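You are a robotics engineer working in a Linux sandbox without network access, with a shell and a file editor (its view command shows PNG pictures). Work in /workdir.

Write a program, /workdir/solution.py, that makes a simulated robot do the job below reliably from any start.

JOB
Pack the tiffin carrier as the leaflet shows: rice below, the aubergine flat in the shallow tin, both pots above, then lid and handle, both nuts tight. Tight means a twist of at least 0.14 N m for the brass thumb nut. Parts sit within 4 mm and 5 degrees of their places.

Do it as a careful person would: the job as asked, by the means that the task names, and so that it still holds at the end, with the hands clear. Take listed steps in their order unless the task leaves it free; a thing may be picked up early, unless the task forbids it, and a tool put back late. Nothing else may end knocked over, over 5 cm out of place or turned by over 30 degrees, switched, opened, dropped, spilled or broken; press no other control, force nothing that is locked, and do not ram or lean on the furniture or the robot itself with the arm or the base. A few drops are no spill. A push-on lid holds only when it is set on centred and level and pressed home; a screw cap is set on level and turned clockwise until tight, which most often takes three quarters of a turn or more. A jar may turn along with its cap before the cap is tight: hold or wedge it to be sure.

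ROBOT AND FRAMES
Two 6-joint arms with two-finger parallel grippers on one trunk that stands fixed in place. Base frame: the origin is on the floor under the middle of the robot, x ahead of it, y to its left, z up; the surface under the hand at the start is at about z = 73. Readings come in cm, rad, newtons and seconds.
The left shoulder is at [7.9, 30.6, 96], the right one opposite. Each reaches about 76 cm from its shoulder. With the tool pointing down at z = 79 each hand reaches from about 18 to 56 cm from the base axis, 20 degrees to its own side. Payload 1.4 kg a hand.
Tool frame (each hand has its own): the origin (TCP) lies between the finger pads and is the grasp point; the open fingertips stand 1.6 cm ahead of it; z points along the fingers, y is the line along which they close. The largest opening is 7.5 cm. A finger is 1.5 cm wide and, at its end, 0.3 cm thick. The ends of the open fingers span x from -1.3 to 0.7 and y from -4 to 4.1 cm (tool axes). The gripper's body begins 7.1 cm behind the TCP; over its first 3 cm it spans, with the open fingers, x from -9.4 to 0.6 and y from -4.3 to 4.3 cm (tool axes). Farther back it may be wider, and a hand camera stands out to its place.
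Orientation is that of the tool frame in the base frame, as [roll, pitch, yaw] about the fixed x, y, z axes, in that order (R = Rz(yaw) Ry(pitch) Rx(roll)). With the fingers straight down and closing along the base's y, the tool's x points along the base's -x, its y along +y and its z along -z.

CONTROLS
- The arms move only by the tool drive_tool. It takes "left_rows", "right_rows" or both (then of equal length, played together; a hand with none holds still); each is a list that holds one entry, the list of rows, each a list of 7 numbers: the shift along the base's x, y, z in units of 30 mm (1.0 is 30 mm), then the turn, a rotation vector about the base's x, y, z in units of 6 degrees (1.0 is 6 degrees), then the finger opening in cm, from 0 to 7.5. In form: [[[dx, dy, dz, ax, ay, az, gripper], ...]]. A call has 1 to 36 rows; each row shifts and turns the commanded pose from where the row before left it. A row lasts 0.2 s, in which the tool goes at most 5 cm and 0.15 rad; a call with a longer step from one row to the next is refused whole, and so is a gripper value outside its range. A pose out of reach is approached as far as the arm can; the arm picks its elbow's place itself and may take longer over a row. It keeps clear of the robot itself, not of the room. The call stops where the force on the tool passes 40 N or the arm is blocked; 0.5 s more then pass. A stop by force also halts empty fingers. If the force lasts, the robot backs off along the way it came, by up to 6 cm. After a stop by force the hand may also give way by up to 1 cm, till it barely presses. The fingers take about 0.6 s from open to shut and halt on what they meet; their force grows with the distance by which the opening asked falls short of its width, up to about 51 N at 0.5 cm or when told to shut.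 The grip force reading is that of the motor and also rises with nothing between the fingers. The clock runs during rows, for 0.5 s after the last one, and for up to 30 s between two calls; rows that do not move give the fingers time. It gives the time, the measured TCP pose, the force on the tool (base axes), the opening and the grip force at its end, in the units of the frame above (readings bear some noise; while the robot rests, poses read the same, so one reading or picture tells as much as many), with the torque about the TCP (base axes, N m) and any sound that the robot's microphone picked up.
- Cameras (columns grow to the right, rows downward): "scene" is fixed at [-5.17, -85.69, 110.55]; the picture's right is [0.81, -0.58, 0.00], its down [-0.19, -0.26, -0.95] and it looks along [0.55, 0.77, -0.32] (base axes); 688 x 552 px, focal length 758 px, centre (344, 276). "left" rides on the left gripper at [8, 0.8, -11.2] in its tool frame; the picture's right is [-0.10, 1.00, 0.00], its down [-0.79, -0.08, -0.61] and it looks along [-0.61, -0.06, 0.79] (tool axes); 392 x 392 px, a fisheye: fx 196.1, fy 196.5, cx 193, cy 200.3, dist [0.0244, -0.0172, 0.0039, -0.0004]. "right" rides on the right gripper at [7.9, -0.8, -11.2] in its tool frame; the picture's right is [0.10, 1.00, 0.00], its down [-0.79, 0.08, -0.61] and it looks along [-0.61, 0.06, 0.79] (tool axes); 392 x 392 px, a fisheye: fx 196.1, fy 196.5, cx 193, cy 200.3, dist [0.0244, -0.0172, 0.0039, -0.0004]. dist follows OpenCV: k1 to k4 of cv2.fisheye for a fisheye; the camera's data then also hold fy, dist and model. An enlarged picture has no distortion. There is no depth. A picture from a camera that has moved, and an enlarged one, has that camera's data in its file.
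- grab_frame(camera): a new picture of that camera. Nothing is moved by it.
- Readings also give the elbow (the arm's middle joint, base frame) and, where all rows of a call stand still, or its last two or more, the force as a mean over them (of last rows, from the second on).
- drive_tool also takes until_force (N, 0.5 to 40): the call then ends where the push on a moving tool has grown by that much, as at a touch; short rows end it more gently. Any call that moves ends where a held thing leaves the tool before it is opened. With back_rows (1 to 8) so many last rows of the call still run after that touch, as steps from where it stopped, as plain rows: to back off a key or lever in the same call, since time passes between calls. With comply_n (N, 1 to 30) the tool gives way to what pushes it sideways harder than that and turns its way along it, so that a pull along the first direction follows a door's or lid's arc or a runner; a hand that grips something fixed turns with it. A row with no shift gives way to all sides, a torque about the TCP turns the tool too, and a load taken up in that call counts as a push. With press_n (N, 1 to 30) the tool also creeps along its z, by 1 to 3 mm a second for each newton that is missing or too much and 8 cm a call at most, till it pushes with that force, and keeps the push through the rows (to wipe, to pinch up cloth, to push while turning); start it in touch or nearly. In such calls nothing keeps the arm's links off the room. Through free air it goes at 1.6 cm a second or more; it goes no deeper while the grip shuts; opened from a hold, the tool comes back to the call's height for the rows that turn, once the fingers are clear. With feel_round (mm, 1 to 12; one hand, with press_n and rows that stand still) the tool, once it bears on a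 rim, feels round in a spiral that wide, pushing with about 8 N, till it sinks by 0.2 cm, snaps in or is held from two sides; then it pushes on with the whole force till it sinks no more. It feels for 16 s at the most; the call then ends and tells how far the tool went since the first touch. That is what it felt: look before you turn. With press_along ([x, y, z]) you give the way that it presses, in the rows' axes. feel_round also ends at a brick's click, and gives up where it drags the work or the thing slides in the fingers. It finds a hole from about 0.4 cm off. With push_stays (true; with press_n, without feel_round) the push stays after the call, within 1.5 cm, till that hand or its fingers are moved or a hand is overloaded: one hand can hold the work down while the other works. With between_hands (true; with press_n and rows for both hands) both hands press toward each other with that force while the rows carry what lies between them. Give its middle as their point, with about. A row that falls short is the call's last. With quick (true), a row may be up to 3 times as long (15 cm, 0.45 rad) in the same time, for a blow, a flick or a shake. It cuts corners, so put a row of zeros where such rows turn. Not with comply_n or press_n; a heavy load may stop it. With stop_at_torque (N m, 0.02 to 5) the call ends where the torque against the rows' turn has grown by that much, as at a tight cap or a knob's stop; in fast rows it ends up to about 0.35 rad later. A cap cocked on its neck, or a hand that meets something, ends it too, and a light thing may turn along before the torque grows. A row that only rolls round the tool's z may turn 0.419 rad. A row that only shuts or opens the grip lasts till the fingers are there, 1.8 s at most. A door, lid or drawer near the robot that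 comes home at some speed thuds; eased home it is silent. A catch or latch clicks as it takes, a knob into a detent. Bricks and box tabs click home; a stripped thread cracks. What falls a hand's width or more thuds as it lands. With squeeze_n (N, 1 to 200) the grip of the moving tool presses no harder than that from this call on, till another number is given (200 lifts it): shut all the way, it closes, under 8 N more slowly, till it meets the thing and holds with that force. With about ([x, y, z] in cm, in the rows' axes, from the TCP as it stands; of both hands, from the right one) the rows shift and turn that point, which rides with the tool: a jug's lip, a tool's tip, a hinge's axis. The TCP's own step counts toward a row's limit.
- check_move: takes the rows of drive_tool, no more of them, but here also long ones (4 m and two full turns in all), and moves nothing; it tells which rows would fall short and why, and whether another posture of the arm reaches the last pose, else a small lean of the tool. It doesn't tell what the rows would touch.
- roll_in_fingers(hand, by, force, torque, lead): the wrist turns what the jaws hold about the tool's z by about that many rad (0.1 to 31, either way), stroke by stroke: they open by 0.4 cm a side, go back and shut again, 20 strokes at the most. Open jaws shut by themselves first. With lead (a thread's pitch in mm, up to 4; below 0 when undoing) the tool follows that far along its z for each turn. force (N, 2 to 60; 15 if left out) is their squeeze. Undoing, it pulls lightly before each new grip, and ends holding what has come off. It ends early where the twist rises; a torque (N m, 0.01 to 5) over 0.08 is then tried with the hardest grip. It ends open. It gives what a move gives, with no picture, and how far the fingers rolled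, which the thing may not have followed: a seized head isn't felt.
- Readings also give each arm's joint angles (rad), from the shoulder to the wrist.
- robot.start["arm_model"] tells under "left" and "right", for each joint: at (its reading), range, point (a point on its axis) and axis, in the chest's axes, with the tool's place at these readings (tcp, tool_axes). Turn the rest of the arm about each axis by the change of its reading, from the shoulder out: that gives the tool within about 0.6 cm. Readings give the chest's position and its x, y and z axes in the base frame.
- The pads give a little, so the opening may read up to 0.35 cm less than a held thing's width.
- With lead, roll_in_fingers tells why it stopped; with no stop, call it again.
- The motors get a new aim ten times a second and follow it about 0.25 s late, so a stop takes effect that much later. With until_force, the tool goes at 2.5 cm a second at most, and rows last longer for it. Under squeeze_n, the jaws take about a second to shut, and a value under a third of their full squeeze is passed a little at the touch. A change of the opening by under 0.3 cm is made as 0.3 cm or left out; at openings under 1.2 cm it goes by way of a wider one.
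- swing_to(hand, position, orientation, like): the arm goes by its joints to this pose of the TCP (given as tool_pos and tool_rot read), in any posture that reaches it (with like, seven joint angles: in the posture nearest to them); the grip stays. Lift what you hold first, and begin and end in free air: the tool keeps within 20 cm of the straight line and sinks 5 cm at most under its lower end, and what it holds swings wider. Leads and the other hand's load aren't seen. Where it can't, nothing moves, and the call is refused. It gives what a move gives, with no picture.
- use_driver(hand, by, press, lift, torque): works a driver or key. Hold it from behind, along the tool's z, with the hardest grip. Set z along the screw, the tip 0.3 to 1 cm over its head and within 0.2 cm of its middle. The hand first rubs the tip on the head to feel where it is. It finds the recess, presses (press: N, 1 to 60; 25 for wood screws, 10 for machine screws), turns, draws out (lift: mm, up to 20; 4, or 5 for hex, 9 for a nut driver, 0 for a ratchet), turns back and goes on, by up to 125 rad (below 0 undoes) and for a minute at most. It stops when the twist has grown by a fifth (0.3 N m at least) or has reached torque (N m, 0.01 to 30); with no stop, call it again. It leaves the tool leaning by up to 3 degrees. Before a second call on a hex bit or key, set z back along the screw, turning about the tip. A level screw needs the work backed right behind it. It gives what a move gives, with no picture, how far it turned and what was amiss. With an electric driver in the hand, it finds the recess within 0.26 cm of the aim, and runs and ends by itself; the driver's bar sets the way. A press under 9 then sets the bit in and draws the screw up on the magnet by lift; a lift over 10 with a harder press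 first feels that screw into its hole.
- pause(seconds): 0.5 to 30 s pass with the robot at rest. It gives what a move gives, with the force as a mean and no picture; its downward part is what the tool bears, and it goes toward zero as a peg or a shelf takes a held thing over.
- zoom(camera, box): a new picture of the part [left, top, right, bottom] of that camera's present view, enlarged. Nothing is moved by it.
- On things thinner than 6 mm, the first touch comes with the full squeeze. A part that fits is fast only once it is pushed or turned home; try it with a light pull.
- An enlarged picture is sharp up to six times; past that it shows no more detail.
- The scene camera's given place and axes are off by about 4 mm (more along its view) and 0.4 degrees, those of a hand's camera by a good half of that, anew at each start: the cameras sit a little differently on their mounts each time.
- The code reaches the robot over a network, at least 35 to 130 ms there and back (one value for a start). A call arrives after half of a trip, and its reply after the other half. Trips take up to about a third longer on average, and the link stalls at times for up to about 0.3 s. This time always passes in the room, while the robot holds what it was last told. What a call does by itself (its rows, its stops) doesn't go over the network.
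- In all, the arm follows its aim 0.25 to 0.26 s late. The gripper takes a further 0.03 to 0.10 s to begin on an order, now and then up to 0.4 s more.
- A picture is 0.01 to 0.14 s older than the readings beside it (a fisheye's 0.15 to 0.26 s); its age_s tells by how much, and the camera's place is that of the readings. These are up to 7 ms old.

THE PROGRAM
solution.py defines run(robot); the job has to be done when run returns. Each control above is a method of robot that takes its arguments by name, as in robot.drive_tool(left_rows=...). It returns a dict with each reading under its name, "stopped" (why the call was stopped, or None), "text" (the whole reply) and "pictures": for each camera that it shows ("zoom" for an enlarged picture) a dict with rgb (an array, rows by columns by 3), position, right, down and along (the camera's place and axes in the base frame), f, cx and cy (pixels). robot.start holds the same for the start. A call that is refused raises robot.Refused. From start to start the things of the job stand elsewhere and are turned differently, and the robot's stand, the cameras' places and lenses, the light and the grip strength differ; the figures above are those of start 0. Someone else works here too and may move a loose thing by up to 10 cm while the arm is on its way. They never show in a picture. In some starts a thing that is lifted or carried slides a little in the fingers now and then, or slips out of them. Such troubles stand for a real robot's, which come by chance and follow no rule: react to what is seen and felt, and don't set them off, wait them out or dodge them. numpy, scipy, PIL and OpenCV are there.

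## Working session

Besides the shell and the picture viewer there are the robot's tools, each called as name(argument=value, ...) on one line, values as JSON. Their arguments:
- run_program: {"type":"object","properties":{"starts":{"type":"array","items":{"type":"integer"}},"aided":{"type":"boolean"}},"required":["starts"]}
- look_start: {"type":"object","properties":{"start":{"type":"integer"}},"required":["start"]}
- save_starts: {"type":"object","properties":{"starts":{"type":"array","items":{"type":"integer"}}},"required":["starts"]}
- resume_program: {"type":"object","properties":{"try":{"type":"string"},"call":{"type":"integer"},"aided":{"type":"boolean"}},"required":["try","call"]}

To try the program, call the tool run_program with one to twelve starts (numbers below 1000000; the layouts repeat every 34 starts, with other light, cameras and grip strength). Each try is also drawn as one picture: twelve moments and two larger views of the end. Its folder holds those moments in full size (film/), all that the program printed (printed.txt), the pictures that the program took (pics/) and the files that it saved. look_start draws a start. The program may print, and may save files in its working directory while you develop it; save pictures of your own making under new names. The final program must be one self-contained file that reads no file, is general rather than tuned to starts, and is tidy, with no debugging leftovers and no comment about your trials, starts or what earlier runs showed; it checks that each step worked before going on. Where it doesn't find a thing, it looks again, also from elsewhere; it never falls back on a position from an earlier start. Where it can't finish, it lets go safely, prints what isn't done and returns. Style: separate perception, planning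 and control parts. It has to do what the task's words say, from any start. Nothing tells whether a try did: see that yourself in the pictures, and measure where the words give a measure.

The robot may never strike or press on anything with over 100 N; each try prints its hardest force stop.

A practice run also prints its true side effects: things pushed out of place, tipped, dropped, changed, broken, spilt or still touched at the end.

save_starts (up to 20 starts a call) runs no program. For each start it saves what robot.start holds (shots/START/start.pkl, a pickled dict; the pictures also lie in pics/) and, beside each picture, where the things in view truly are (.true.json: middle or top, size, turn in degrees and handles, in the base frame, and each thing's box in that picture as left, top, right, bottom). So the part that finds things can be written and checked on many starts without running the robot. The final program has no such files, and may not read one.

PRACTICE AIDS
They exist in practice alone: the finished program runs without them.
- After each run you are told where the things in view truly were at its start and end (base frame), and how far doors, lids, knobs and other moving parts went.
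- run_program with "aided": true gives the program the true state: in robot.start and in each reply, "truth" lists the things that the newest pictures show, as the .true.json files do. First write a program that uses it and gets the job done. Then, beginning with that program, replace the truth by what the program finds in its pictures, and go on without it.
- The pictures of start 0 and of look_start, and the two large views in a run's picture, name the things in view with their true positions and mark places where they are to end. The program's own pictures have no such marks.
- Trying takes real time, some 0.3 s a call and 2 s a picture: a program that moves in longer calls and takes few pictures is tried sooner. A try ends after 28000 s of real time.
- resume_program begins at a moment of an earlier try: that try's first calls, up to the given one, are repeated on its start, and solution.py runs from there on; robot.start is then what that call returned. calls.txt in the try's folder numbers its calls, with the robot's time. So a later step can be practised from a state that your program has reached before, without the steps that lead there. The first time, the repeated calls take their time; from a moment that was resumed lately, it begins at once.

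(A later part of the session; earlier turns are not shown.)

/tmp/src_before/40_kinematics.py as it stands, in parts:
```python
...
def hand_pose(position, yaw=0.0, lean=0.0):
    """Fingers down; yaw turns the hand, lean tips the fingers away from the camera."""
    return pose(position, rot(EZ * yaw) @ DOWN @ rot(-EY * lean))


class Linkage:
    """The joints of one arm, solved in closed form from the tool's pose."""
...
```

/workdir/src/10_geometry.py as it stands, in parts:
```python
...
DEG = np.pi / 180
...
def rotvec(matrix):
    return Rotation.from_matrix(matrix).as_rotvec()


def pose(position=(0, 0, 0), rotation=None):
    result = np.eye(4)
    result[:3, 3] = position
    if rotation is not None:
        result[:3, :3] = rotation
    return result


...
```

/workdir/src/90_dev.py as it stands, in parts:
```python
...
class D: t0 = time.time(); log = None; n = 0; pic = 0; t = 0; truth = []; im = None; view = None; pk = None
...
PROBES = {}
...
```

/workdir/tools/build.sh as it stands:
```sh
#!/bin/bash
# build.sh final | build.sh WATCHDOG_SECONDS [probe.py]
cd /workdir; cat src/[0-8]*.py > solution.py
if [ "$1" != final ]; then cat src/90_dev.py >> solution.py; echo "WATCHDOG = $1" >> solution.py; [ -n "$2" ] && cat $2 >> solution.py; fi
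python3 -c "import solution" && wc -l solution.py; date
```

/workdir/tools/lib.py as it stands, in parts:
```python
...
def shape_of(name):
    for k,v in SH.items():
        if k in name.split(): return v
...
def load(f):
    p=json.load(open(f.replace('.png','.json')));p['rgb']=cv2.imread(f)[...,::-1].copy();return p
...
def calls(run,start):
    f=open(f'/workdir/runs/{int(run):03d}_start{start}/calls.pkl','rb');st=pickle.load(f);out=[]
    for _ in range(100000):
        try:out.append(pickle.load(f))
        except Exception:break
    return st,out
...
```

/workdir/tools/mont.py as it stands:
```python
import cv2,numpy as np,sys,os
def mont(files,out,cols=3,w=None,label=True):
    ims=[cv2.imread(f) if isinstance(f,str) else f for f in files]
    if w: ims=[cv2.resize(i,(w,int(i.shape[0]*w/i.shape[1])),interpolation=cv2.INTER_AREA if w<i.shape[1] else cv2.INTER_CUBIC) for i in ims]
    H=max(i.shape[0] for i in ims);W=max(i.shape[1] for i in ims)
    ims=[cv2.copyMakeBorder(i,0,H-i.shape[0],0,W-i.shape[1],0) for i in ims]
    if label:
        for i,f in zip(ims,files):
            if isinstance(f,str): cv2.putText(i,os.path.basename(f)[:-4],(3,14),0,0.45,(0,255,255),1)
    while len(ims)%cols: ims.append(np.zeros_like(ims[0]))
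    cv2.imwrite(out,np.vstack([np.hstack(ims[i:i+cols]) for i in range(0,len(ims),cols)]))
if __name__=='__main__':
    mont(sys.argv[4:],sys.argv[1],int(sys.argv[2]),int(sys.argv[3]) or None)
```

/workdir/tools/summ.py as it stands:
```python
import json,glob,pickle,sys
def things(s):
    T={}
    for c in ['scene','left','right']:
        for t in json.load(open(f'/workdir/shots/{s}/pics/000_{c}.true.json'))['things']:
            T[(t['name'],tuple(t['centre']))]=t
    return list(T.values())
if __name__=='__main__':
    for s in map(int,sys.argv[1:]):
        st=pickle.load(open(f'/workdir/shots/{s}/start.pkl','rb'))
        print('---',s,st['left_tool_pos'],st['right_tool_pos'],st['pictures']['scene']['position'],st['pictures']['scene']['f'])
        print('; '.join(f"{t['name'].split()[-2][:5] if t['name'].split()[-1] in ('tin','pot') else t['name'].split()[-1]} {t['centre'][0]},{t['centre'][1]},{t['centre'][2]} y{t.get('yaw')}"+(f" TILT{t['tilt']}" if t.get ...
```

```bash
cd /workdir && W=130 tools/lg 15 35 125 260 | grep -v "missing \['bar'\]" | cut -c1-260 | head -14;  W=130 tools/lg 15 40 40 125 | cut -c1-330 | grep -v "missing \['" ; cd tools; cat > tr.py <<'E'
# tr.py RUN START NAME [from to]: true poses of a thing when they change
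from lib import *
run,s,name=sys.argv[1:4];a,b=map(int,sys.argv[4:6]) if len(sys.argv)>4 else (0,99999)
st,cs=calls(run,s);last={}
for i,(n,k,r) in enumerate(cs):
    T=r.get('truth') or [];T=T['things'] if isinstance(T,dict) else T
    now=[(t['centre'],t['yaw'],t['tilt']) for t in T if name in t['name']]
    new=[x for x in now if str(x) not in last]
    for x in new:last[str(x)]=1
    if new and a<=i+1<=b:print(i+1,*new,end='; ')
print()
E
python3 tr.py 15 35 bar 0 300; python3 tr.py 15 40 bar 0 300;  python3 tr.py 15 62 bar 500 530
```

```text
[c128 p85] discover right bar [39.4 14.6 76.6] t0 err[.4 1.1 -1.8] T12 | missing []
[c128 p85] PICK handle left [39.4 14.8 78.6] hd-93 ln-0 room0.88; open3.5; went right [29. -22. 99.5] hd68 ln55 room0.60 off [.45 .03]
[c135 p88] confirm bar [39.3 13.8 76.6] t0 err[.3 .3 -1.8] T12; s(0.5) 1.19/0.7 .31/1.3
[c139 p91] SETBACK the handle is not where it was
[c139 p91] STEP g []; went left [34. 16. 99.5] hd-30 ln15 room0.44 off [.57 .01]
[c182 p123] discover right bar [39.4 14.6 76.6] t0 err[.4 1.1 -1.8] T12 | missing []
[c182 p123] PICK handle left [39.4 14.8 78.6] hd-93 ln0 room0.87; open3.5; went right [29. -22. 99.5] hd68 ln55 room0.59 off [.35 .03]
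[c190 p127] confirm bar [39.3 13.9 76.6] t0 err[.3 .4 -1.8] T12; s(0.5) 1.12/0.6 .32/1.3
[c194 p130] confirm bar [39.5 13.6 77.8] t16 err[.5 .1 -.6] T12
[c194 p130] SETBACK the handle has moved
[c194 p130] STEP g []
[c194 p130] PICK handle left [39.6 13.3 79.9] hd-94 ln-4 room0.69; open3.5; went left [39.6 13.3 84.4] hd-94 ln-4 room0.54 off [.51 .02]; s(0.5) .50/0.9 .20/0.3
[c198 p132] confirm bar [39.6 13.7 77.9] t13 err[.6 .2 -.5] T12; s(0.5) .61/2.2 .32/1.1

[c91 p54] discover right dal [64.9 -38.8 75.6] t14 err[-.1 .5 .3] T15 | missing []
[c91 p54] STEP pack ['rice']
[c91 p54] SITE (array([39.35, 3.44]), -90) ['handle']
[c91 p54] STEP clear_away []
[c91 p54] PICK handle right [33.7 -1.6 78.8] hd99 ln0 room0.78; open3.5; went left [26. 28. 99.5] hd-61 ln55 room0.29 off [.34 .02]; went right [33.7 -1.6 83.3] hd99 ln0 room0.64 off [.29 .02]; s(0.5) .20/0.9
[c97 p57] confirm bar [33.6 -1.5 76.9] t2 err[-.1 .5 .2] T0; s(0.5) .81/2.4 .11/1.0
[c100 p59] confirm bar [33.6 -1.5 76.8] t2 err[-.1 .5 .1] T0; s(0.15) .21/1.1 .06/1.2; s(0.08) .07/1.0; grip right .0 -> 1.46 26.3
[c104 p59] SET DOWN handle [34.06 -14.99 74.12]; went right [34.2 -15. 80.7] hd91 ln-1 room0.90 off [.54 .01]
[c107 p61] obs bar [33.6 -14.8 78.9] t1 err[-. .4 .1] T1; s(0.25) .91/0.7 .23/0.4
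[c109 p61] release bar [34.2 -15.1 76.6] t0 err[.6 .1 -2.2] T1; open3.5
[c111 p61] SOUND ['heard: thud']
[c115 p65] SETBACK the handle is not where it was
[c115 p65] STEP g []; went right [34. -16. 99.5] hd30 ln15 room0.46 off [.39 .01]
1 ([38.2, 6.0, 76.7], -123.0, 0); 75 ([38.2, 6.0, 76.7], -123.0, 2); 76 ([38.1, 6.0, 78.7], -123.0, 2); 77 ([39.0, 13.5, 78.4], -93.0, 12); 206 ([39.0, 13.5, 78.5], -93.0, 12); 207 ([39.1, 13.4, 80.4], -93.0, 12); 208 ([48.6, 35.9, 79.6], -1.0, 3); 211 ([48.7, 36.4, 77.6], 0.0, 1); 212 ([49.0, 36.3, 76.9], 0.0, 1); 213 ([49.0, 36.3, 76.7], 0.0, 0); 
1 ([33.7, -2.0, 76.7], 99.0, 0); 104 ([33.6, -2.1, 78.6], 99.0, 1); 105 ([33.6, -15.2, 78.8], 91.0, 1); 108 ([34.0, -15.5, 77.9], 90.0, 5); 109 ([34.1, -15.5, 77.7], 91.0, 7); 110 ([33.5, -15.6, 77.7], 89.0, 12); 111 ([25.8, 3.4, 5.1], -121.0, 92); 112 ([26.3, 4.6, 4.5], -105.0, 87); 113 ([27.4, 6.4, 1.0], -89.0, 97); 
518 ([19.4, 13.5, 76.7], 97.0, 0); 519 ([19.6, 13.2, 78.9], 97.0, 1); 520 ([20.6, 12.7, 76.7], 96.0, 0); 
```

```bash
cd /workdir && for s in 34 35 37 40 42 48 49 51 52 56 62 64; do echo -n "$s: "; sed '/STEP/q' runs/015_start$s/log.txt | grep discover | sed -E 's/ t[0-9]+ w[0-9]+ u[0-9]+//; s/\| missing.*//' | python3 -c "
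import sys,re
for l in sys.stdin:
    p=l.split(']')[0]
    for m in re.finditer(r'(\w+) \[([^]]*)\] t(\d+)(?: err\[([^]]*)\] T(\d+))?',l):
        e=max(abs(float(x)) for x in m[4].split()) if m[4] else 99
        if e>1.5 or abs(int(m[3])-int(m[5] or 0))>8: print(p,re.sub(' +',' ',m[0]),end='; ')
print(p)"; done
```

```text
34: [c53 p33
35: [c28 p19 frame [57.8 9.8 82.8] t0 err[1.5 1.8 0. ] T0; [c28 p19 rice [63.3 30.4 76.6] t0 err[ 1.5 1.9 -0. ] T0; [c28 p19 round [57.1 44.1 75.8] t1 err[1.2 1.9 0.2] T0; [c28 p19 round [49. 46.9 75.6] t2 err[1.5 2.1 0. ] T0; [c63 p43
37: [c99 p63
40: [c36 p25 nut [ 67.1 -38.6 76.1] t93 err[23.7 -2.7 1.1] T0; [c36 p25 nut [ 43.2 -35.9 75.7] t12 err[-0.2 0. 0.7] T0; [c91 p54
42: [c41 p30 nut [ 52. -35.1 76.1] t34 err[12.8 -1.8 1.8] T90; [c53 p39 round [26.1 41.2 75.6] t0 err[ 0.4 -0.9 0. ] T14; [c53 p39 bar [20. 43.8 77.3] t0 err[-5.3 27.9 0.6] T0; [c53 p39
48: [c151 p87
49: [c60 p40
51: [c34 p23 chutney [ 40.9 -36.6 75.4] t27 err[ 1.7 0.3 -0.2] T26; [c34 p23 nut [ 47.7 -35.9 74.9] t28 err[0.6 1.1 0.8] T41; [c142 p78
52: [c36 p25 nut [ 61. -50.3 75.1] t43 err[16.7 -7.7 0.1] T0; [c51 p34
56: [c48 p31 nut [ 17.8 -37. 74.9] t0 err[-2. -0.7 -0.1] T0; [c48 p31
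62: [c24 p15 round [45.4 42.4 75. ] t0 err[ 0.2 0.6 -0.4] T9; [c62 p42
64: [c42 p28 round [18.6 37. 75. ] t0 err[ 0.4 -0.1 -0.3] T9; [c142 p84
```

```bash
cd /workdir && P=1 W=120 tools/lg 15 40 0 40 | tail -2 | cut -c1-900;  grep -n "?nut\|?dal" runs/015_start{40,42,52}/log.txt | head -30 | sed 's/runs.015_//' | cut -c1-90;  grep -n "?bar " runs/015_start42/log.txt | head -3;  grep -n "?chut" runs/015_start48/log.txt | head
```

```text
[c36 p25] discover right deep [61.8 -17.6 76.6] t0 err[. .2 .] T0; lid [44.3 -14.9 75.5] t0 err[-. .4 .] T0; bar [33.5 -; went right [27. -30. 100.] hd-0 ln-0 room0.18 off [.82 .03]; p25 ?nut 51v100p100 ; went left [46. 10. 99.5] hd-60 ln32 room0.56 off [.69 .02]; p26 boar 67 fram 72s22 bar 66 deep 67s17 plat 75 lid 91s11 shal 64s12 rice 69s10 
[c40 p27] discover left | missing ['dal', 'chutney']; went left [34. 46. 99.5] hd0 ln15 room0.35 off [.43 .02]; p27 boar 74 fram 75 shal 81 bar 74 rice 74 deep 63 lid 74 
start40/log.txt:15:    p8 ?roun 87v100p100 ?dal! 25s13v90p64 ?chut! 55s26v81p0 
start40/log.txt:16:    p9 ?roun 87v100p100 ?dal! 40v59p46 ?chut! 56v66p1 
start40/log.txt:20:    p13 ?nut 49v96p100 ?roun 87v56p91 ?dal! 62s10v54p40 
start40/log.txt:32:    p22 ?nut 90v100p95 
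start40/log.txt:33:    p23 ?dal 50s12v100p100 ?chut! 69v100p0 
start40/log.txt:34:    p24 ?nut 75v100p59 
start40/log.txt:37:    p25 ?nut 51v100p100 
start40/log.txt:54:    p32 ?chut 73v100p100 ?dal! 68v100p0 
start40/log.txt:58:    p34 ?dal! 38s17v100p96 
start40/log.txt:113:    p54 ?dal 72v100p88 
start40/log.txt:554:    p327 ?chut! 67v100p40 ?dal! 66v100p0 
start40/log.txt:555:    p328 ?chut! 65v100p42 ?dal! 60v100p0 
start42/log.txt:15:    p8 ?roun 87v100p100 ?dal! 57v62p20 ?chut! 55v72p2 
start42/log.txt:16:    p9 ?roun 85v100p100 ?dal! 28v100p65 ?chut! 37v100p2 ?roun 45s17v100
start42/log.txt:31:    p21 ?chut 72v100p84 ?dal! 63v100p0 ?roun! 71v100p0 
start42/log.txt:34:    p24 ?nut 62v100p100 
start42/log.txt:35:    p25 ?nut 66v100p96 
start42/log.txt:36:    p26 ?roun 67s14v91p90 ?dal 60v98p99 
start52/log.txt:15:    p8 ?roun 85v100p100 ?dal! 48v71p24 ?chut! 35v79p4 
start52/log.txt:18:    p11 ?nut 55v100p100 ?roun 89v93p100 ?dal! 51s15v70p19 
start52/log.txt:29:    p19 ?chut 68v100p100 ?dal! 64v100p0 ?roun! 65v100p2 
start52/log.txt:30:    p20 ?nut 71v100p94 ?roun! 33s14v100p43 
start52/log.txt:33:    p23 ?nut 58v100p100 
start52/log.txt:47:    p30 ?roun 83v100p100 ?dal! 45s13v95p23 
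start52/log.txt:61:    p34 ?dal 74v83p99 
start52/log.txt:621:    p270 ?nut! 75v100p5 ?nut! 55v100p0 
start52/log.txt:622:    p271 ?nut! 55s26v100p0 
start52/log.txt:623:    p272 ?nut! 29v100p0 
start52/log.txt:624:    p273 ?nut! 75s15v100p8 
start52/log.txt:625:    p274 ?nut! 61v100p0 ?nut! 61v100p0 
60:    p39 ?bar 55v100p100 
15:    p8 ?roun 91v100p100 ?dal! 37v100p34 ?chut! 38s14v100p1 
16:    p9 ?roun 91v100p100 ?dal! 46s10v85p26 ?chut! 40s14v94p1 
27:    p17 ?roun 69v100p100 ?dal 66v100p100 ?chut! 62v100p0 
34:    p22 ?chut! 38v85p0 ?roun! 56v56p0 
40:    p25 ?roun! 76v100p0 ?chut! 70s9v100p0 
94:    p47 ?chut! 29v100p54 ?roun! 64v100p2 
103:    p51 ?chut! 77v100p47 ?roun! 78v100p0 
132:    p63 ?roun! 58v100p1 ?chut! 36v100p48 
141:    p68 ?chut! 66v100p0 ?roun! 68v100p0 
144:    p69 ?chut! 52v100p1 ?roun! 71s9v100p0 
```

```bash
cd /workdir/runs && python3 ../tools/mont.py /tmp/m.jpg 4 380 015_start40/dbg/02{3,4,5}.jpg 015_start42/dbg/02{4,5}.jpg 015_start42/dbg/039.jpg 015_start52/dbg/023.jpg 015_start48/dbg/0{47,51,63}.jpg 015_start40/dbg/327.jpg 015_start48/dbg/050.jpg
```

```text
(no output)
```

View /tmp/m.jpg

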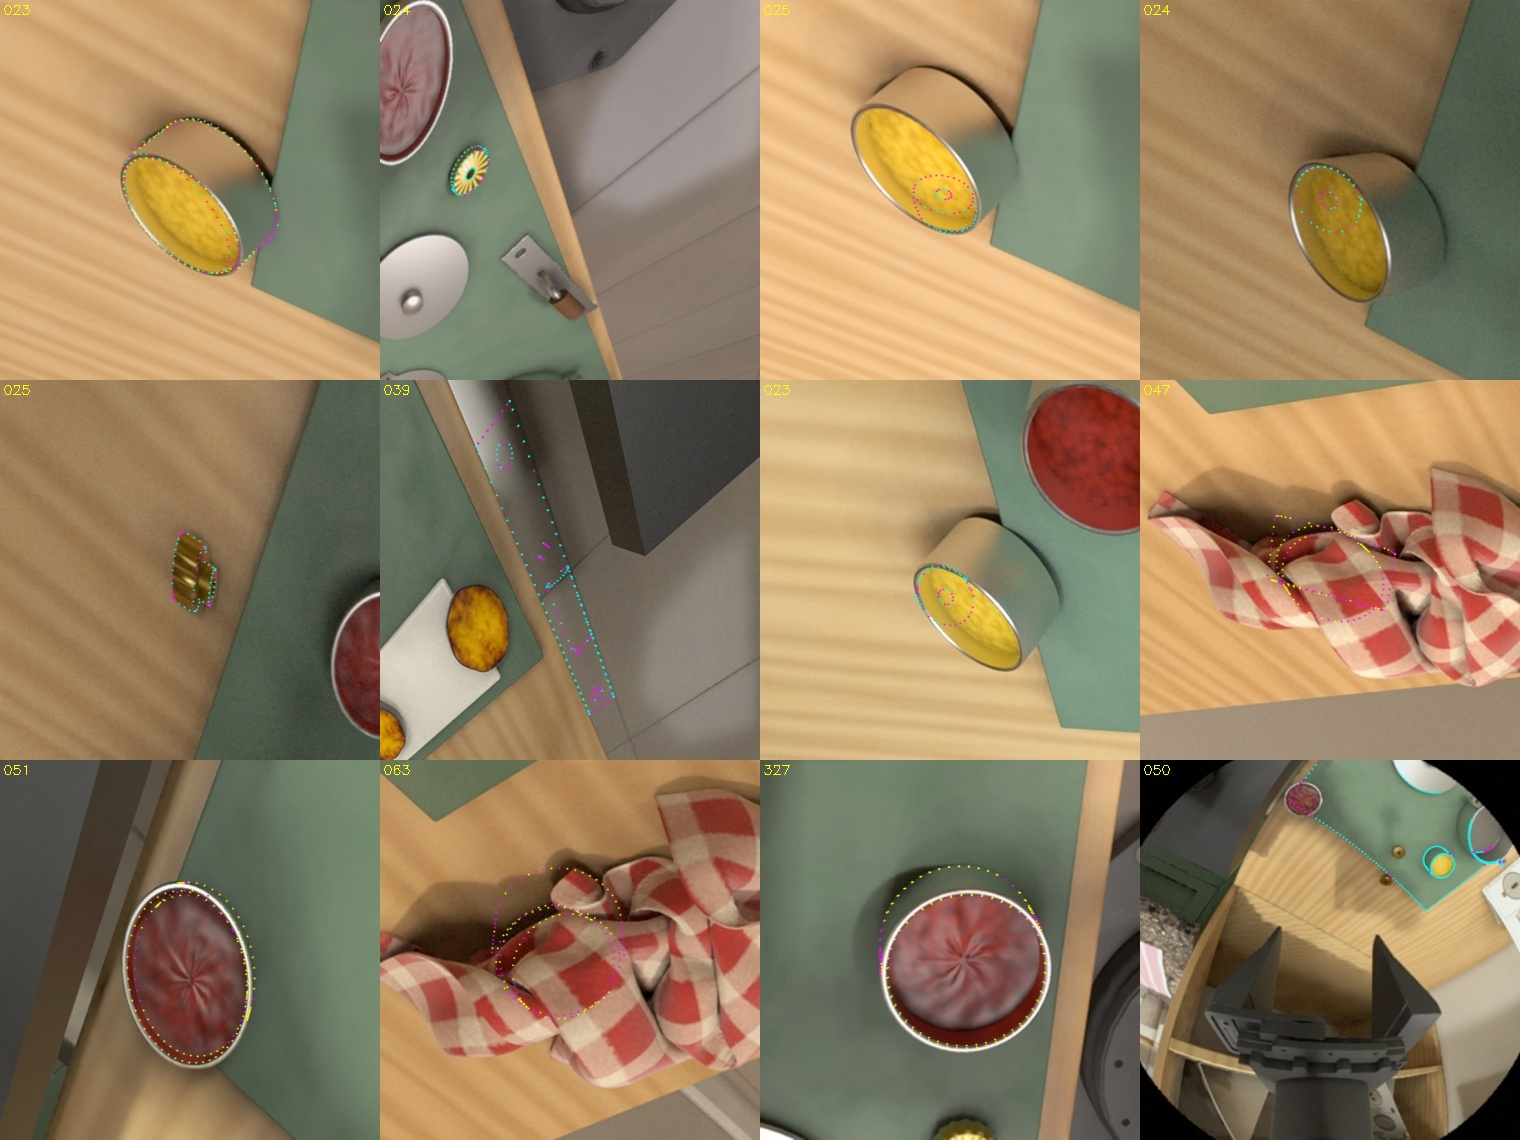

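```bash
cd /workdir && P=1 W=140 tools/lg 15 56 248 302 | cut -c1-400; P=1 W=140 tools/lg 15 64 328 345 | cut -c1-400 | head -7;  P=1 W=140 tools/lg 15 42 205 240 | cut -c1-400 | head -9
```

```text
[c250 p112] obs round rel [-2.74 -1.67 5.68] ax[-1.1 -1.7] y-44.9 TRUE [-2.77 -1.79 5.64] t0 y63.0 F[31.8, -6.3, 82.8] -29.0 0
[c250 p112] DONE round
[c250 p112] STEP pack ['round']
[c250 p112] PICK round left [18.7 17. 76.2] hd-15 ln-30 room0.78; open6.8
[c252 p112] SHORT (row 23: the arm would meet the robot's body; short by .3 cm and .017 rad); went left [18.7 17. 80.7] hd-15 ln-30 room0.62 off [2.26 .04]; s(0.5) 1.15/2.3 .21/0.7; p112 fram 83 roun 86 ; p113 boar 98 plat 97 fram 59 roun! 73v92p22 roun 76 
[c255 p114] discover left | missing ['round']; p114 ?roun! 92v97p25 
[c256 p115] SETBACK the round is not where it was
[c256 p115] STEP g []; went left [22. 16. 99.5] hd-60 ln15 room0.38 off [.36 .03]; p115 roun! 93v97p23 ; p116 boar 90 plat 97 fram 49 deep 49 lid 55 ; p117 ?roun! 85v85p31 
[c261 p118] discover left | missing ['round']; went left [22. 10. 99.5] hd-60 ln15 room0.43 off [.34 .03]; p118 ?roun 85v81p100 ?roun 86v83p100 ?roun 68v93p57 ?roun! 53v86p43 ; p119 boar 86 plat 99 fram 53 deep 52 bar! 25v24p29 lid 64 roun! 41v87p64 ; p120 ?roun 86v87p67 
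[c265 p121] discover left round [18.5 7.1 74.9] t0 err[-.6 -.9 -.1] T0 | missing ['round']; p121 ?roun 89v92p58 
[c266 p122] discover left | missing ['round']; went left [22. 34. 99.5] hd30 ln15 room0.31 off [.35 .01]; p122 ?roun 91v93p57 
[c268 p123] discover left | missing ['round']; went left [34. 22. 99.5] hd-30 ln15 room0.44 off [.11 .03]; p123 boar 96 plat 97 ; p124 boar 86 plat 97 fram 58 deep 56 bar 58 lid 53 
[c271 p125] discover left round [18.4 16.9 74.9] t0 err[-.3 -.8 -.1] T0 | missing []
[c271 p125] PICK round left [18.6 16.8 76.1] hd-15 ln-30 room0.79; open6.8; went left [18.6 16.8 80.6] hd-15 ln-30 room0.63 off [.33 .02]; s(0.5) .33/1.0; p125 ?roun 75v100p64 ; p126 boar 96 plat 95 fram 60 roun! 76v95p19 roun 81 
[c275 p127] discover left | missing ['round']; p127 ?roun! 92v100p21 
[c276 p128] SETBACK the round is not where it was
[c276 p128] STEP g []; went left [22. 16. 99.5] hd-90 ln15 room0.31 off [.22 .02]; p128 roun! 93v97p21 ; p129 boar 93 plat 98 fram 61 bar 49 lid 61 
[c280 p130] discover left | missing ['round']; went left [22. 10. 99.5] hd-60 ln15 room0.44 off [.47 .03]; p130 ?roun 83v100p51 ; p131 boar 88 plat 98 fram 54 deep 55 bar! 31v25p24 lid 71 roun 52 
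[c283 p132] discover left | missing ['round']; went left [22. 34. 99.5] hd30 ln15 room0.31 off [.39 .01]; p132 ?roun 90v92p57 
[c285 p133] discover left | missing ['round']; went left [34. 22. 99.5] hd-30 ln15 room0.44 off [.38 .03]; p133 boar 96 plat 97 ; p134 boar 86 plat 97 fram 58 deep 56 bar 56 lid 50 
[c288 p135] discover left round [18.4 16.9 74.9] t0 err[-.3 -.8 -.1] T0 | missing []
[c288 p135] PICK round left [18.6 16.8 76.1] hd-15 ln-30 room0.79; open6.8; went left [18.6 16.8 80.6] hd-15 ln-30 room0.63 off [.42 .02]; s(0.5) .39/1.2; p135 ?roun 76v100p67 ; p136 boar 97 plat 96 fram 57 roun! 76v95p20 roun 80 
[c292 p137] discover left | missing ['round']; p137 ?roun! 92v97p21 
[c293 p138] SETBACK the round is not where it was
[c293 p138] STEP g []
[c294 p138] SHORT (row 1: the arm would meet the robot's body; short by .9 cm and .0 rad)
[c294 p138] SETBACK the arm fell short
[c294 p138] STEP g []; went left [22. 16. 99.5] hd-90 ln15 room0.31 off [.47 .02]; p138 roun! 92v97p21 ; p139 boar 91 plat 94 fram 58 bar 51 lid 73 
[c298 p140] discover left round [18.5 16.9 74.9] t0 err[-.2 -.8 -.1] T0 | missing []
[c298 p140] PICK round left [18.6 16.8 76.1] hd-30 ln-22 room0.81; open6.1
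[c300 p140] SHORT (row 11: the arm would meet the robot's body; short by 2.1 cm and .0 rad)
[c300 p140] SETBACK the arm fell short
[c300 p140] STEP g []
[c300 p140] PICK round left [18.6 16.8 76.1] hd-30 ln-22 room0.81; open6.1
[c301 p140] SHORT (row 1: the arm would meet the robot's body; short by 1.2 cm and .0 rad)
[c301 p140] SETBACK the arm fell short
[c301 p140] STEP g []
[c301 p140] PICK round left [18.6 16.8 76.1] hd-30 ln-22 room0.81; open6.1
[c302 p140] SHORT (row 1: the arm would meet the robot's body; short by 1.3 cm and .0 rad)
[c302 p140] SETBACK the arm fell short
[c302 p140] STEP g []
[c302 p140] PICK round left [18.6 16.8 76.1] hd-30 ln-22 room0.81; open6.1

[c328 p163] release round rel [2.69 1.53 5.63] ax[.6 -.9] y-.3 ; open5.5; p163 fram 77 roun 67 ; p164 boar 93 fram 64 bar 74 deep 66 lid 77 roun 89 chut 74 ; p165 fram 56 roun 93 
[c333 p166] obs round rel [2.69 1.58 5.76] ax[.8 -.1] y-.0 TRUE [2.62 1.65 5.65] t0 y76.0 F[31.8, -10.8, 82.8] -29.0 0
[c333 p166] DONE round
[c333 p166] STEP pack ['round']
[c333 p166] PICK round left [19.4 28.1 76.2] hd-0 ln-22 room0.64; open6.8; went left [19.4 28.1 80.7] hd-0 ln-22 room0.67 off [.14 .02]; s(0.5) .10/0.9; p166 fram 69 roun 89 ; p167 boar 59 plat 73 bar 74 fram! 27v5p100 roun! 40v72p67 roun 67 
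[c337 p168] confirm round [19.4 28.2 75.] t0 err[.8 -.3 -.] T0; s(0.5) 1.20/1.1 .16/1.0; p168 roun 48 ; p169 boar 67 plat 91 bar 78 fram! 23v3p100 roun! 34v100p67 roun 63 

[c209 p113] obs round rel [-2.72 -1.57 9.45] ax[.5 .1] y-74.9 TRUE [-2.92 -1.51 9.53] t2 y-67.0 F[32.1, 8.3, 83.1] -151.0 2; s(0.08) .33/0.6 .14/0.6 .08/0.5; p113 fram! 31v74p100 roun! 39v68p30 ; p114 boar 97 fram 63 lid 87 plat 83 deep 73 bar! 22v100p100 roun 85 ; p115 fram 63 roun 86 
[c214 p116] obs round rel [-2.71 -1.58 8.62] ax[.6 .] y-74.9 TRUE [-2.91 -1.53 8.73] t2 y-67.0 F[32.1, 8.3, 83.1] -151.0 2; s(0.05) .03/0.7; p116 fram! 28v74p100 roun! 57v68p33 ; p117 boar 98 fram 62 lid 83 plat 82 deep 73 bar! 22v100p100 roun 82 ; p118 fram 57s18 roun 90 
[c218 p119] obs round rel [-2.71 -1.56 6.46] ax[.9 .3] y-74.9 TRUE [-2.96 -1.54 6.63] t2 y-67.0 F[32.1, 8.3, 83.1] -151.0 2; s(0.1) .18/1.0 .04/1.0
[c220 p119] release round rel [-2.65 -1.64 5.66] ax[1. -.1] y-74.8 ; open5.5; p119 fram! 28v74p100 roun! 67s17v50p48 ; p120 boar 86 fram 64 plat 83 deep 75 lid 89 bar! 25v100p100 roun 78 chut 64 ; p121 fram 63s15 roun 79 
[c225 p122] obs round rel [-2.72 -1.75 5.58] ax[-.5 -.4] y-74.8 TRUE [-2.88 -1.69 5.63] t2 y-66.0 F[32.1, 8.3, 83.1] -151.0 2
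[c225 p122] DONE round
[c225 p122] STEP pack ['round']
[c225 p122] PICK round left [56.7 8.7 76.] hd15 ln44 room0.91; open6.8; went left [56.7 8.7 80.5] hd15 ln44 room0.88 off [.63 .02]; s(0.5) .59/1.3 .72/1.0 .61/1.1 .45/0.8; p122 fram! 27v89p100 roun! 55s19v68p49 ; p123 boar 96 roun! 87v100p32 ; p124 ?roun! 88v100p38 ?roun! 57v100p30 
```

```bash
cd /workdir && W=140 tools/lg 15 37 270 412 | cut -c1-300 | grep -v "STEP g\|no grip"
```

```text
[c272 p138] confirm round [31.5 51.2 75.5] t14 err[1.3 -. -.] T11; s(0.15) .28/1.4 .18/0.7 .02/0.6; s(0.08) .22/0.5 .12/0.6 .10/0.5; grip left .0 -> 4.77 6.0
[c279 p138] INSERT round left [37.6 -6.7 81.9] hd-165 ln-11 room0.24; went left [37.6 -6.7 94.7] hd-165 ln-11 room0.21 off [.2 .01]
[c284 p141] obs round rel [2.78 1.64 18.59] ax[.3 1.3] y14.8 TRUE [2.83 1.48 18.55] t4 y19.0 F[34.2, -6.5, 82.8] 150.0 0; s(0.3) .26/1.4; s(0.15) 4.55/1.4 .32/1.5 .06/0.6
[c289 p144] obs round rel [2.89 1.63 9.38] ax[.4 .4] y14.8 TRUE [2.9 1.58 9.35] t3 y18.0 F[34.2, -6.5, 82.8] 150.0 0; s(0.08) .34/0.6 .22/0.8 .27/0.7 .09/0.6 .10/0.7 .05/0.6
[c298 p147] obs round rel [2.69 1.54 8.69] ax[.1 1.2] y14.6 TRUE [2.73 1.47 8.65] t3 y18.0 F[34.2, -6.5, 82.8] 150.0 0; s(0.05) .07/1.3 .07/1.4 .04/1.3
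[c304 p150] obs round rel [2.81 1.47 6.61] ax[-. 1.5] y14.6 TRUE [2.78 1.38 6.65] t2 y18.0 F[34.2, -6.5, 82.8] 150.0 0; s(0.1) .29/1.6 .13/0.2 .21/0.7 .20/0.4 .14/0.3 .07/0.6
[c310 p150] release round rel [2.69 1.55 5.88] ax[-.4 .2] y15.2 ; open5.9
[c315 p153] obs round rel [2.81 1.7 5.72] ax[2. 1.7] y15.6 TRUE [2.81 1.67 5.65] t0 y19.0 F[34.2, -6.5, 82.8] 150.0 0
[c315 p153] DONE round
[c315 p153] STEP pack ['round']
[c315 p153] PICK round left [43.6 46.9 76.8] hd30 ln11 room1.03; open6.8; went left [43.6 46.9 81.3] hd30 ln11 room0.89 off [.58 .02]; s(0.5) .44/1.0
[c319 p155] confirm round [44. 47.1 75.6] t0 err[1.2 -. .] T0; s(0.5) 1.46/0.9 .18/0.8
[c322 p157] confirm round [44. 47.1 75.6] t0 err[1.2 -. .] T0; s(0.15) .20/0.6 .07/0.7; s(0.08) .09/0.6 .04/0.6; grip left .0 -> 4.71 5.6
[c327 p157] INSERT round left [33. -3.8 81.8] hd-46 ln11 room0.80; went left [33. -3.8 94.6] hd-46 ln11 room0.34 off [.26 .02]
[c331 p160] obs round rel [-2.64 1.47 18.42] ax[1.5 .1] y-44.4 TRUE [-2.56 1.41 18.45] t1 y-34.0 F[34.2, -6.5, 82.8] 150.0 0; s(0.3) .21/1.6 .20/1.1; s(0.15) 4.21/1.1 .33/0.5 .02/0.5
[c337 p163] obs round rel [-2.9 1.48 9.55] ax[.3 .7] y-45.2 TRUE [-2.78 1.39 9.55] t1 y-35.0 F[34.2, -6.5, 82.8] 150.0 0; s(0.08) .43/0.8 .16/0.7 .11/0.7 .05/0.7
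[c343 p166] obs round rel [-2.83 1.57 8.67] ax[.4 .7] y-45.2 TRUE [-2.71 1.44 8.65] t1 y-35.0 F[34.2, -6.5, 82.8] 150.0 0; s(0.05) .11/0.8 .07/0.8 .06/0.8 .04/0.7
[c350 p169] obs round rel [-2.66 1.52 6.56] ax[.2 .5] y-45.1 TRUE [-2.57 1.4 6.54] t1 y-35.0 F[34.2, -6.5, 82.8] 150.0 0; s(0.1) .25/0.6 .07/0.5
[c352 p169] release round rel [-2.76 1.66 5.67] ax[.3 .4] y-45.0 ; open5.6
[c357 p172] obs round rel [-2.71 1.49 5.7] ax[-.6 1.1] y-45.0 TRUE [-2.69 1.42 5.65] t1 y-35.0 F[34.2, -6.5, 82.8] 150.0 0
[c357 p172] DONE round
[c357 p172] STEP pack ['round']
[c357 p172] PICK round left [51.5 46.9 76.7] hd15 ln22 room0.98; open6.8; went left [51.5 46.9 81.2] hd15 ln22 room0.92 off [.59 .01]; s(0.5) .42/0.6
[c361 p174] confirm round [52. 47. 75.6] t0 err[1.1 -.2 .] T0; s(0.5) 1.55/0.9 .06/0.9
[c364 p176] confirm round [52. 46.9 75.6] t0 err[1.1 -.3 .] T0; s(0.15) .24/1.0 .20/0.8 .15/0.9 .07/0.8; s(0.08) .21/0.7 .05/0.8; grip left .0 -> 4.73 6.1
[c371 p176] INSERT round left [33.2 -8.7 81.7] hd-121 ln22 room0.73; went left [33.2 -8.8 94.5] hd-121 ln22 room0.25 off [.67 .02]
[c375 p179] obs round rel [.04 -2.5 18.81] ax[-1.6 -4.2] y76.1 TRUE [.31 -2.52 18.96] t0 y5.0 F[34.2, -6.5, 82.8] 150.0 0; s(0.3) .64/4.6 .24/0.6; s(0.15) 4.27/0.6 .26/0.4 .15/0.6
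[c381 p182] obs round rel [-.14 -4.07 8.07] ax[-.4 -10.] y74.5 TRUE [.05 -2.84 9.47] t4 y4.0 F[34.2, -6.5, 82.8] 150.0 0; s(0.08) 1.11/10.0 .19/0.7 .14/0.4 .06/0.3
[c387 p185] obs round rel [-.05 -2.91 8.66] ax[-. .3] y75.2 TRUE [.15 -1.43 9.95] t14 y4.0 F[34.2, -6.5, 82.8] 150.0 0; s(0.05) .13/0.4 .18/0.4 .15/0.6 .09/0.5 .05/0.5 .20/0.7 .07/0.5
[c397 p188] obs round rel [. -3.06 6.79] ax[-.1 1.] y75.3 TRUE [.21 -1.53 8.05] t14 y4.0 F[34.2, -6.5, 82.8] 150.0 0; s(0.1) .35/1.0 .30/1.8 .41/1.3 .23/1.4 .19/1.0 .24/0.6 .13/0.4
[c404 p188] release round rel [-.15 -3.07 5.72] ax[.2 .4] y75.1 ; open6.8
[c409 p191] obs round rel [-.8 -2.37 4.57] ax[5.4 -39.6] y67.4 TRUE [-.07 -.8 7.19] t35 y-7.0 F[34.2, -6.5, 82.8] 150.0 0
[c409 p191] SETBACK the round does not sit right
[c409 p191] STEP <lambda> []
[c412 p192] discover left | missing ['frame']
[c412 p192] END
```

```bash
cd /workdir/runs && python3 ../tools/mont.py /tmp/m.jpg 4 380 015_start37/dbg/1{78,79,81,82}.jpg 015_start56/dbg/11{3,4}.jpg 015_start64/dbg/16{7,8}.jpg 015_start64/dbg/170.jpg 015_start42/dbg/1{24,16}.jpg 015_start62/dbg/256.jpg; P=1 ../tools/lg 15 37 371 387 | cut -c1-500
```

```text
[c371 p176] INSERT round left [33.2 -8.7 81.7] hd-121 ln22 room0.73; went left [33.2 -8.8 94.5] hd-121 ln22 room0.25 off [.67 .02]; p176 roun 86 ; p177 boar 89 fram 57 roun 72 lid 65 chut! 34v100p22 ; p178 fram 72 roun 76 
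[c375 p179] obs round rel [.04 -2.5 18.81] ax[-1.6 -4.2] y76.1 TRUE [.31 -2.52 18.96] t0 y5.0 F[34.2, -6.5, 82.8] 150.0 0; s(0.3) .64/4.6 .24/0.6; s(0.15) 4.27/0.6 .26/0.4 .15/0.6; p179 fram 71 roun! 72v77p0 ; p180 boar 80 fram 52 roun 60 lid 59 chut! 46v99p0 ; p181 fram! 40s12v11p100 ~roun 70v95p92 
[c381 p182] obs round rel [-.14 -4.07 8.07] ax[-.4 -10.] y74.5 TRUE [.05 -2.84 9.47] t4 y4.0 F[34.2, -6.5, 82.8] 150.0 0; s(0.08) 1.11/10.0 .19/0.7 .14/0.4 .06/0.3; p182 fram 58s12 roun! 48s12v88p22 ; p183 boar 77 fram 53 roun 60 lid 48 chut! 45v75p0 ; p184 fram 43 roun 63 
[c387 p185] obs round rel [-.05 -2.91 8.66] ax[-. .3] y75.2 TRUE [.15 -1.43 9.95] t14 y4.0 F[34.2, -6.5, 82.8] 150.0 0; s(0.05) .13/0.4 .18/0.4 .15/0.6 .09/0.5 .05/0.5 .20/0.7 .07/0.5; p185 fram 57s15 roun! 30v99p33 ; p186 boar 83 fram 54 lid 56 roun 59 chut! 60v57p0 ; p187 fram 45 roun 68 
```

View /tmp/m.jpg

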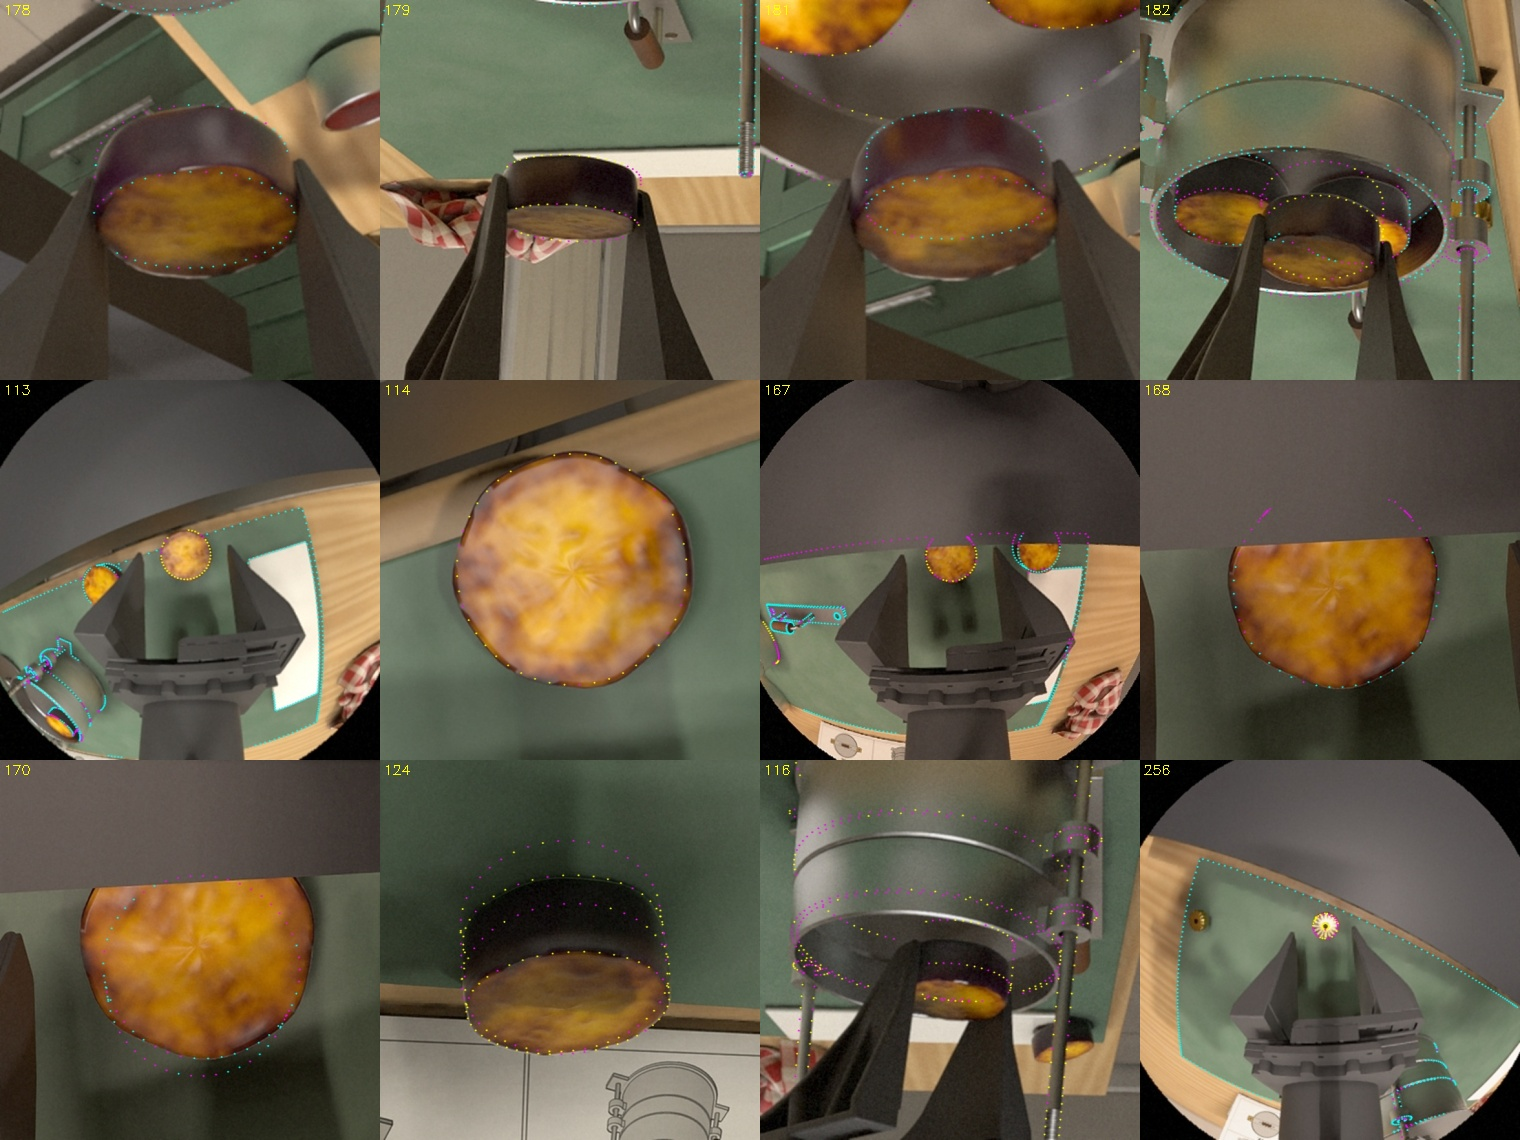

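```bash
cd /workdir/tools && cat > _a.py <<'E'
from lib import *
from summ import things
o=[]
for n in range(34):
    st=pickle.load(open(f'/workdir/shots/{n}/start.pkl','rb'))
    L=Linkage(st['arm_model']['left'],st['chest position']);T=things(n)
    b=[t for t in T if 'board' in t['name']]
    print(n,L.base,b and b[0]['centre'],'near',[(t['name'].split()[-1],*t['centre'][:2],t['tilt']) for t in T if t['centre'][0]<22 and shape_of(t['name'])],'tilt',[(t['name'].split()[-2][:3],*np.round(t['centre'][:2]).astype(int).tolist(),t['tilt']) for t in T if t.get('tilt',0)>14 and shape_of(t['name'])])
E
python3 _a.py | sed "s/'//g; s/, / /g"; ls ../probes; cat ../probes/nut4.py
```

```text
0 [ 5.98 29.99 96.01] [41.3 -7.0 73.6] near [] tilt [(chu 37 -48 18)]
1 [ 5.99 30.01 96.  ] [] near [] tilt []
2 [ 6.   30.01 96.02] [41.3 3.0 73.6] near [] tilt [(dal 54 -38 19)]
3 [ 5.98 30.   95.99] [46.3 13.0 73.6] near [] tilt [(chu 34 -27 23)]
4 [ 6. 30. 96.] [46.2 2.2 73.6] near [] tilt []
5 [ 6.   30.01 96.  ] [46.0 7.9 73.6] near [] tilt [(aub 42 49 17)]
6 [ 5.99 29.99 96.  ] [51.3 2.2 73.6] near [] tilt [(aub 47 42 26) (dal 65 -39 15)]
7 [ 6.   29.97 96.  ] [45.3 7.4 73.6] near [] tilt []
8 [ 6.01 30.   96.01] [41.3 8.0 73.6] near [] tilt [(dal 54 -32 28) (thu 39 -33 90)]
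9 [ 6.01 30.   96.01] [40.1 -6.7 73.6] near [] tilt [(dal 52 -47 21)]
10 [ 6.01 30.01 96.  ] [46.3 3.0 73.6] near [] tilt [(aub 42 42 34) (dal 61 -37 24)]
11 [ 5.99 30.   96.  ] [46.3 13.0 73.6] near [] tilt [(dal 60 -28 19)]
12 [ 5.99 29.99 96.  ] [46.3 3.0 73.6] near [] tilt [(aub 35 42 29) (aub 43 42 35) (chu 40 -37 27)]
13 [ 5.99 29.99 95.99] [41.3 -3.9 73.6] near [] tilt [(dal 58 -44 22)]
14 [ 6.   29.98 96.01] [36.1 7.1 73.6] near [(round 19.0 32.6 0) (pot 19.7 -29.8 0)] tilt [(aub 30 47 22) (thu 42 -33 27)]
15 [ 6.01 30.   96.  ] [44.8 15.2 73.6] near [] tilt [(aub 39 55 28) (thu 35 -25 38)]
16 [ 6.   29.99 96.01] [41.3 -2.0 73.6] near [] tilt [(aub 29 38 24)]
17 [ 6. 30. 96.] [41.3 3.0 73.6] near [] tilt [(dal 61 -31 24) (chu 39 -37 26) (thu 47 -37 41)]
18 [ 6.01 29.98 96.  ] [51.3 -7.0 73.6] near [] tilt [(aub 37 34 17) (aub 44 32 35) (dal 60 -47 23)]
19 [ 6.   30.   96.01] [41.4 -6.9 73.6] near [] tilt [(aub 38 33 26) (chu 38 -47 25)]
20 [ 6.02 30.   96.  ] [41.3 -2.0 73.6] near [] tilt [(aub 25 39 17) (aub 37 37 34)]
21 [ 5.99 30.   96.01] [46.2 -7.6 73.6] near [] tilt [(aub 43 33 17)]
22 [ 6.   30.01 96.02] [36.3 -7.0 73.6] near [(round 19.1 8.0 0) (round 18.7 17.7 0) (nut 19.8 -36.3 0)] tilt []
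23 [ 6.   29.99 96.  ] [40.8 6.4 73.6] near [] tilt [(aub 37 46 28)]
24 [ 6.   29.99 96.  ] [46.5 6.0 73.6] near [] tilt [(chu 36 -34 22)]
25 [ 6.01 30.   96.01] [41.3 -7.0 73.6] near [] tilt [(aub 36 34 16)]
26 [ 6.   30.02 96.  ] [41.3 -6.5 73.6] near [] tilt [(aub 39 34 22) (chu 29 -47 23)]
27 [ 6.   29.99 96.01] [46.3 8.0 73.6] near [] tilt []
28 [ 6.01 30.   96.  ] [35.9 8.7 73.6] near [(round 20.7 45.6 0) (bar 19.4 13.5 0) (nut 19.2 -12.6 0)] tilt [(dal 52 -32 18)]
29 [ 6.   29.99 96.  ] [41.3 -2.0 73.6] near [] tilt [(aub 36 37 29) (dal 52 -42 23) (chu 33 -43 18)]
30 [ 6.01 29.99 96.  ] [36.1 6.2 73.6] near [(round 18.2 37.1 9) (round 18.6 28.5 0)] tilt []
31 [ 5.99 30.01 96.  ] [46.3 12.8 73.6] near [] tilt []
32 [ 6.   30.   96.01] [46.3 3.0 73.6] near [] tilt [(aub 41 42 35)]
33 [ 5.99 30.   95.99] [40.9 6.6 73.6] near [] tilt [(aub 38 46 28) (dal 55 -34 24)]
nut1.py
nut2.py
nut3.py
nut4.py
def _nut(robot):
    p = _unmerge(_U(open('/workdir/runs/010_start26/state_355.pkl', 'rb')).load()); n = FRAME
    for k in (0, 1, 5, 8): n = n.joined(*LEAFLET[k][1:])
    p.carrier.shape = n; p.loose = [b for b in p.loose if b.shape is NUT]; p.packed = [0] * 10; D.pk = p
    p.estimate.put(p.estimate.add('handle', BAR), LEAFLET[9][2].copy(), BAR.spread(.1, .1, 2, .6), p.carrier)
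    for _, shape, goal in LEAFLET[10:]:
        p.persist(p.pack, shape, goal); p.persist(p.screw_down, p.packed[-1])
    p.persist(p.stand_clear)
PROBES['all'] = _nut
ATTEMPTS = 3
```

```bash
cd /workdir && cat > probes/stand.py <<'E'
def _stand(robot):
    r = robot.r; rng = np.random.default_rng(D.start); out = []
    R = pose(r.start['left_tool_pos'], Rotation.from_euler('xyz', r.start['left_tool_rot']).as_matrix())
    for k in range(250):
        if time.time() - D.t0 > 150: break
        T = hand_pose((33, rng.uniform(-12, 58), rng.uniform(75, 98) if k % 2 else rng.uniform(75, 83)), rng.uniform(-100, 100) * DEG, rng.uniform(-35, 25) * DEG)
        rows = [np.r_[(T - R)[:3, 3] / 3, rotvec(T[:3, :3] @ R[:3, :3].T) / 6 / DEG, 6.8].tolist()] + [[-.2, 0, 0, 0, 0, 0, 6.8]] * 35
        try: out.append((T, r.check_move(left_rows=[rows])['text']))
        except Exception as e: out.append((T, repr(e)))
    pickle.dump(out, open('stand.pkl', 'wb')); print(len(out), out[0][1][:500])
PROBES['all'] = _stand
E
tools/build.sh 250 probes/stand.py
```

```text
2384 solution.py
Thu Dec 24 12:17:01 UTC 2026
```

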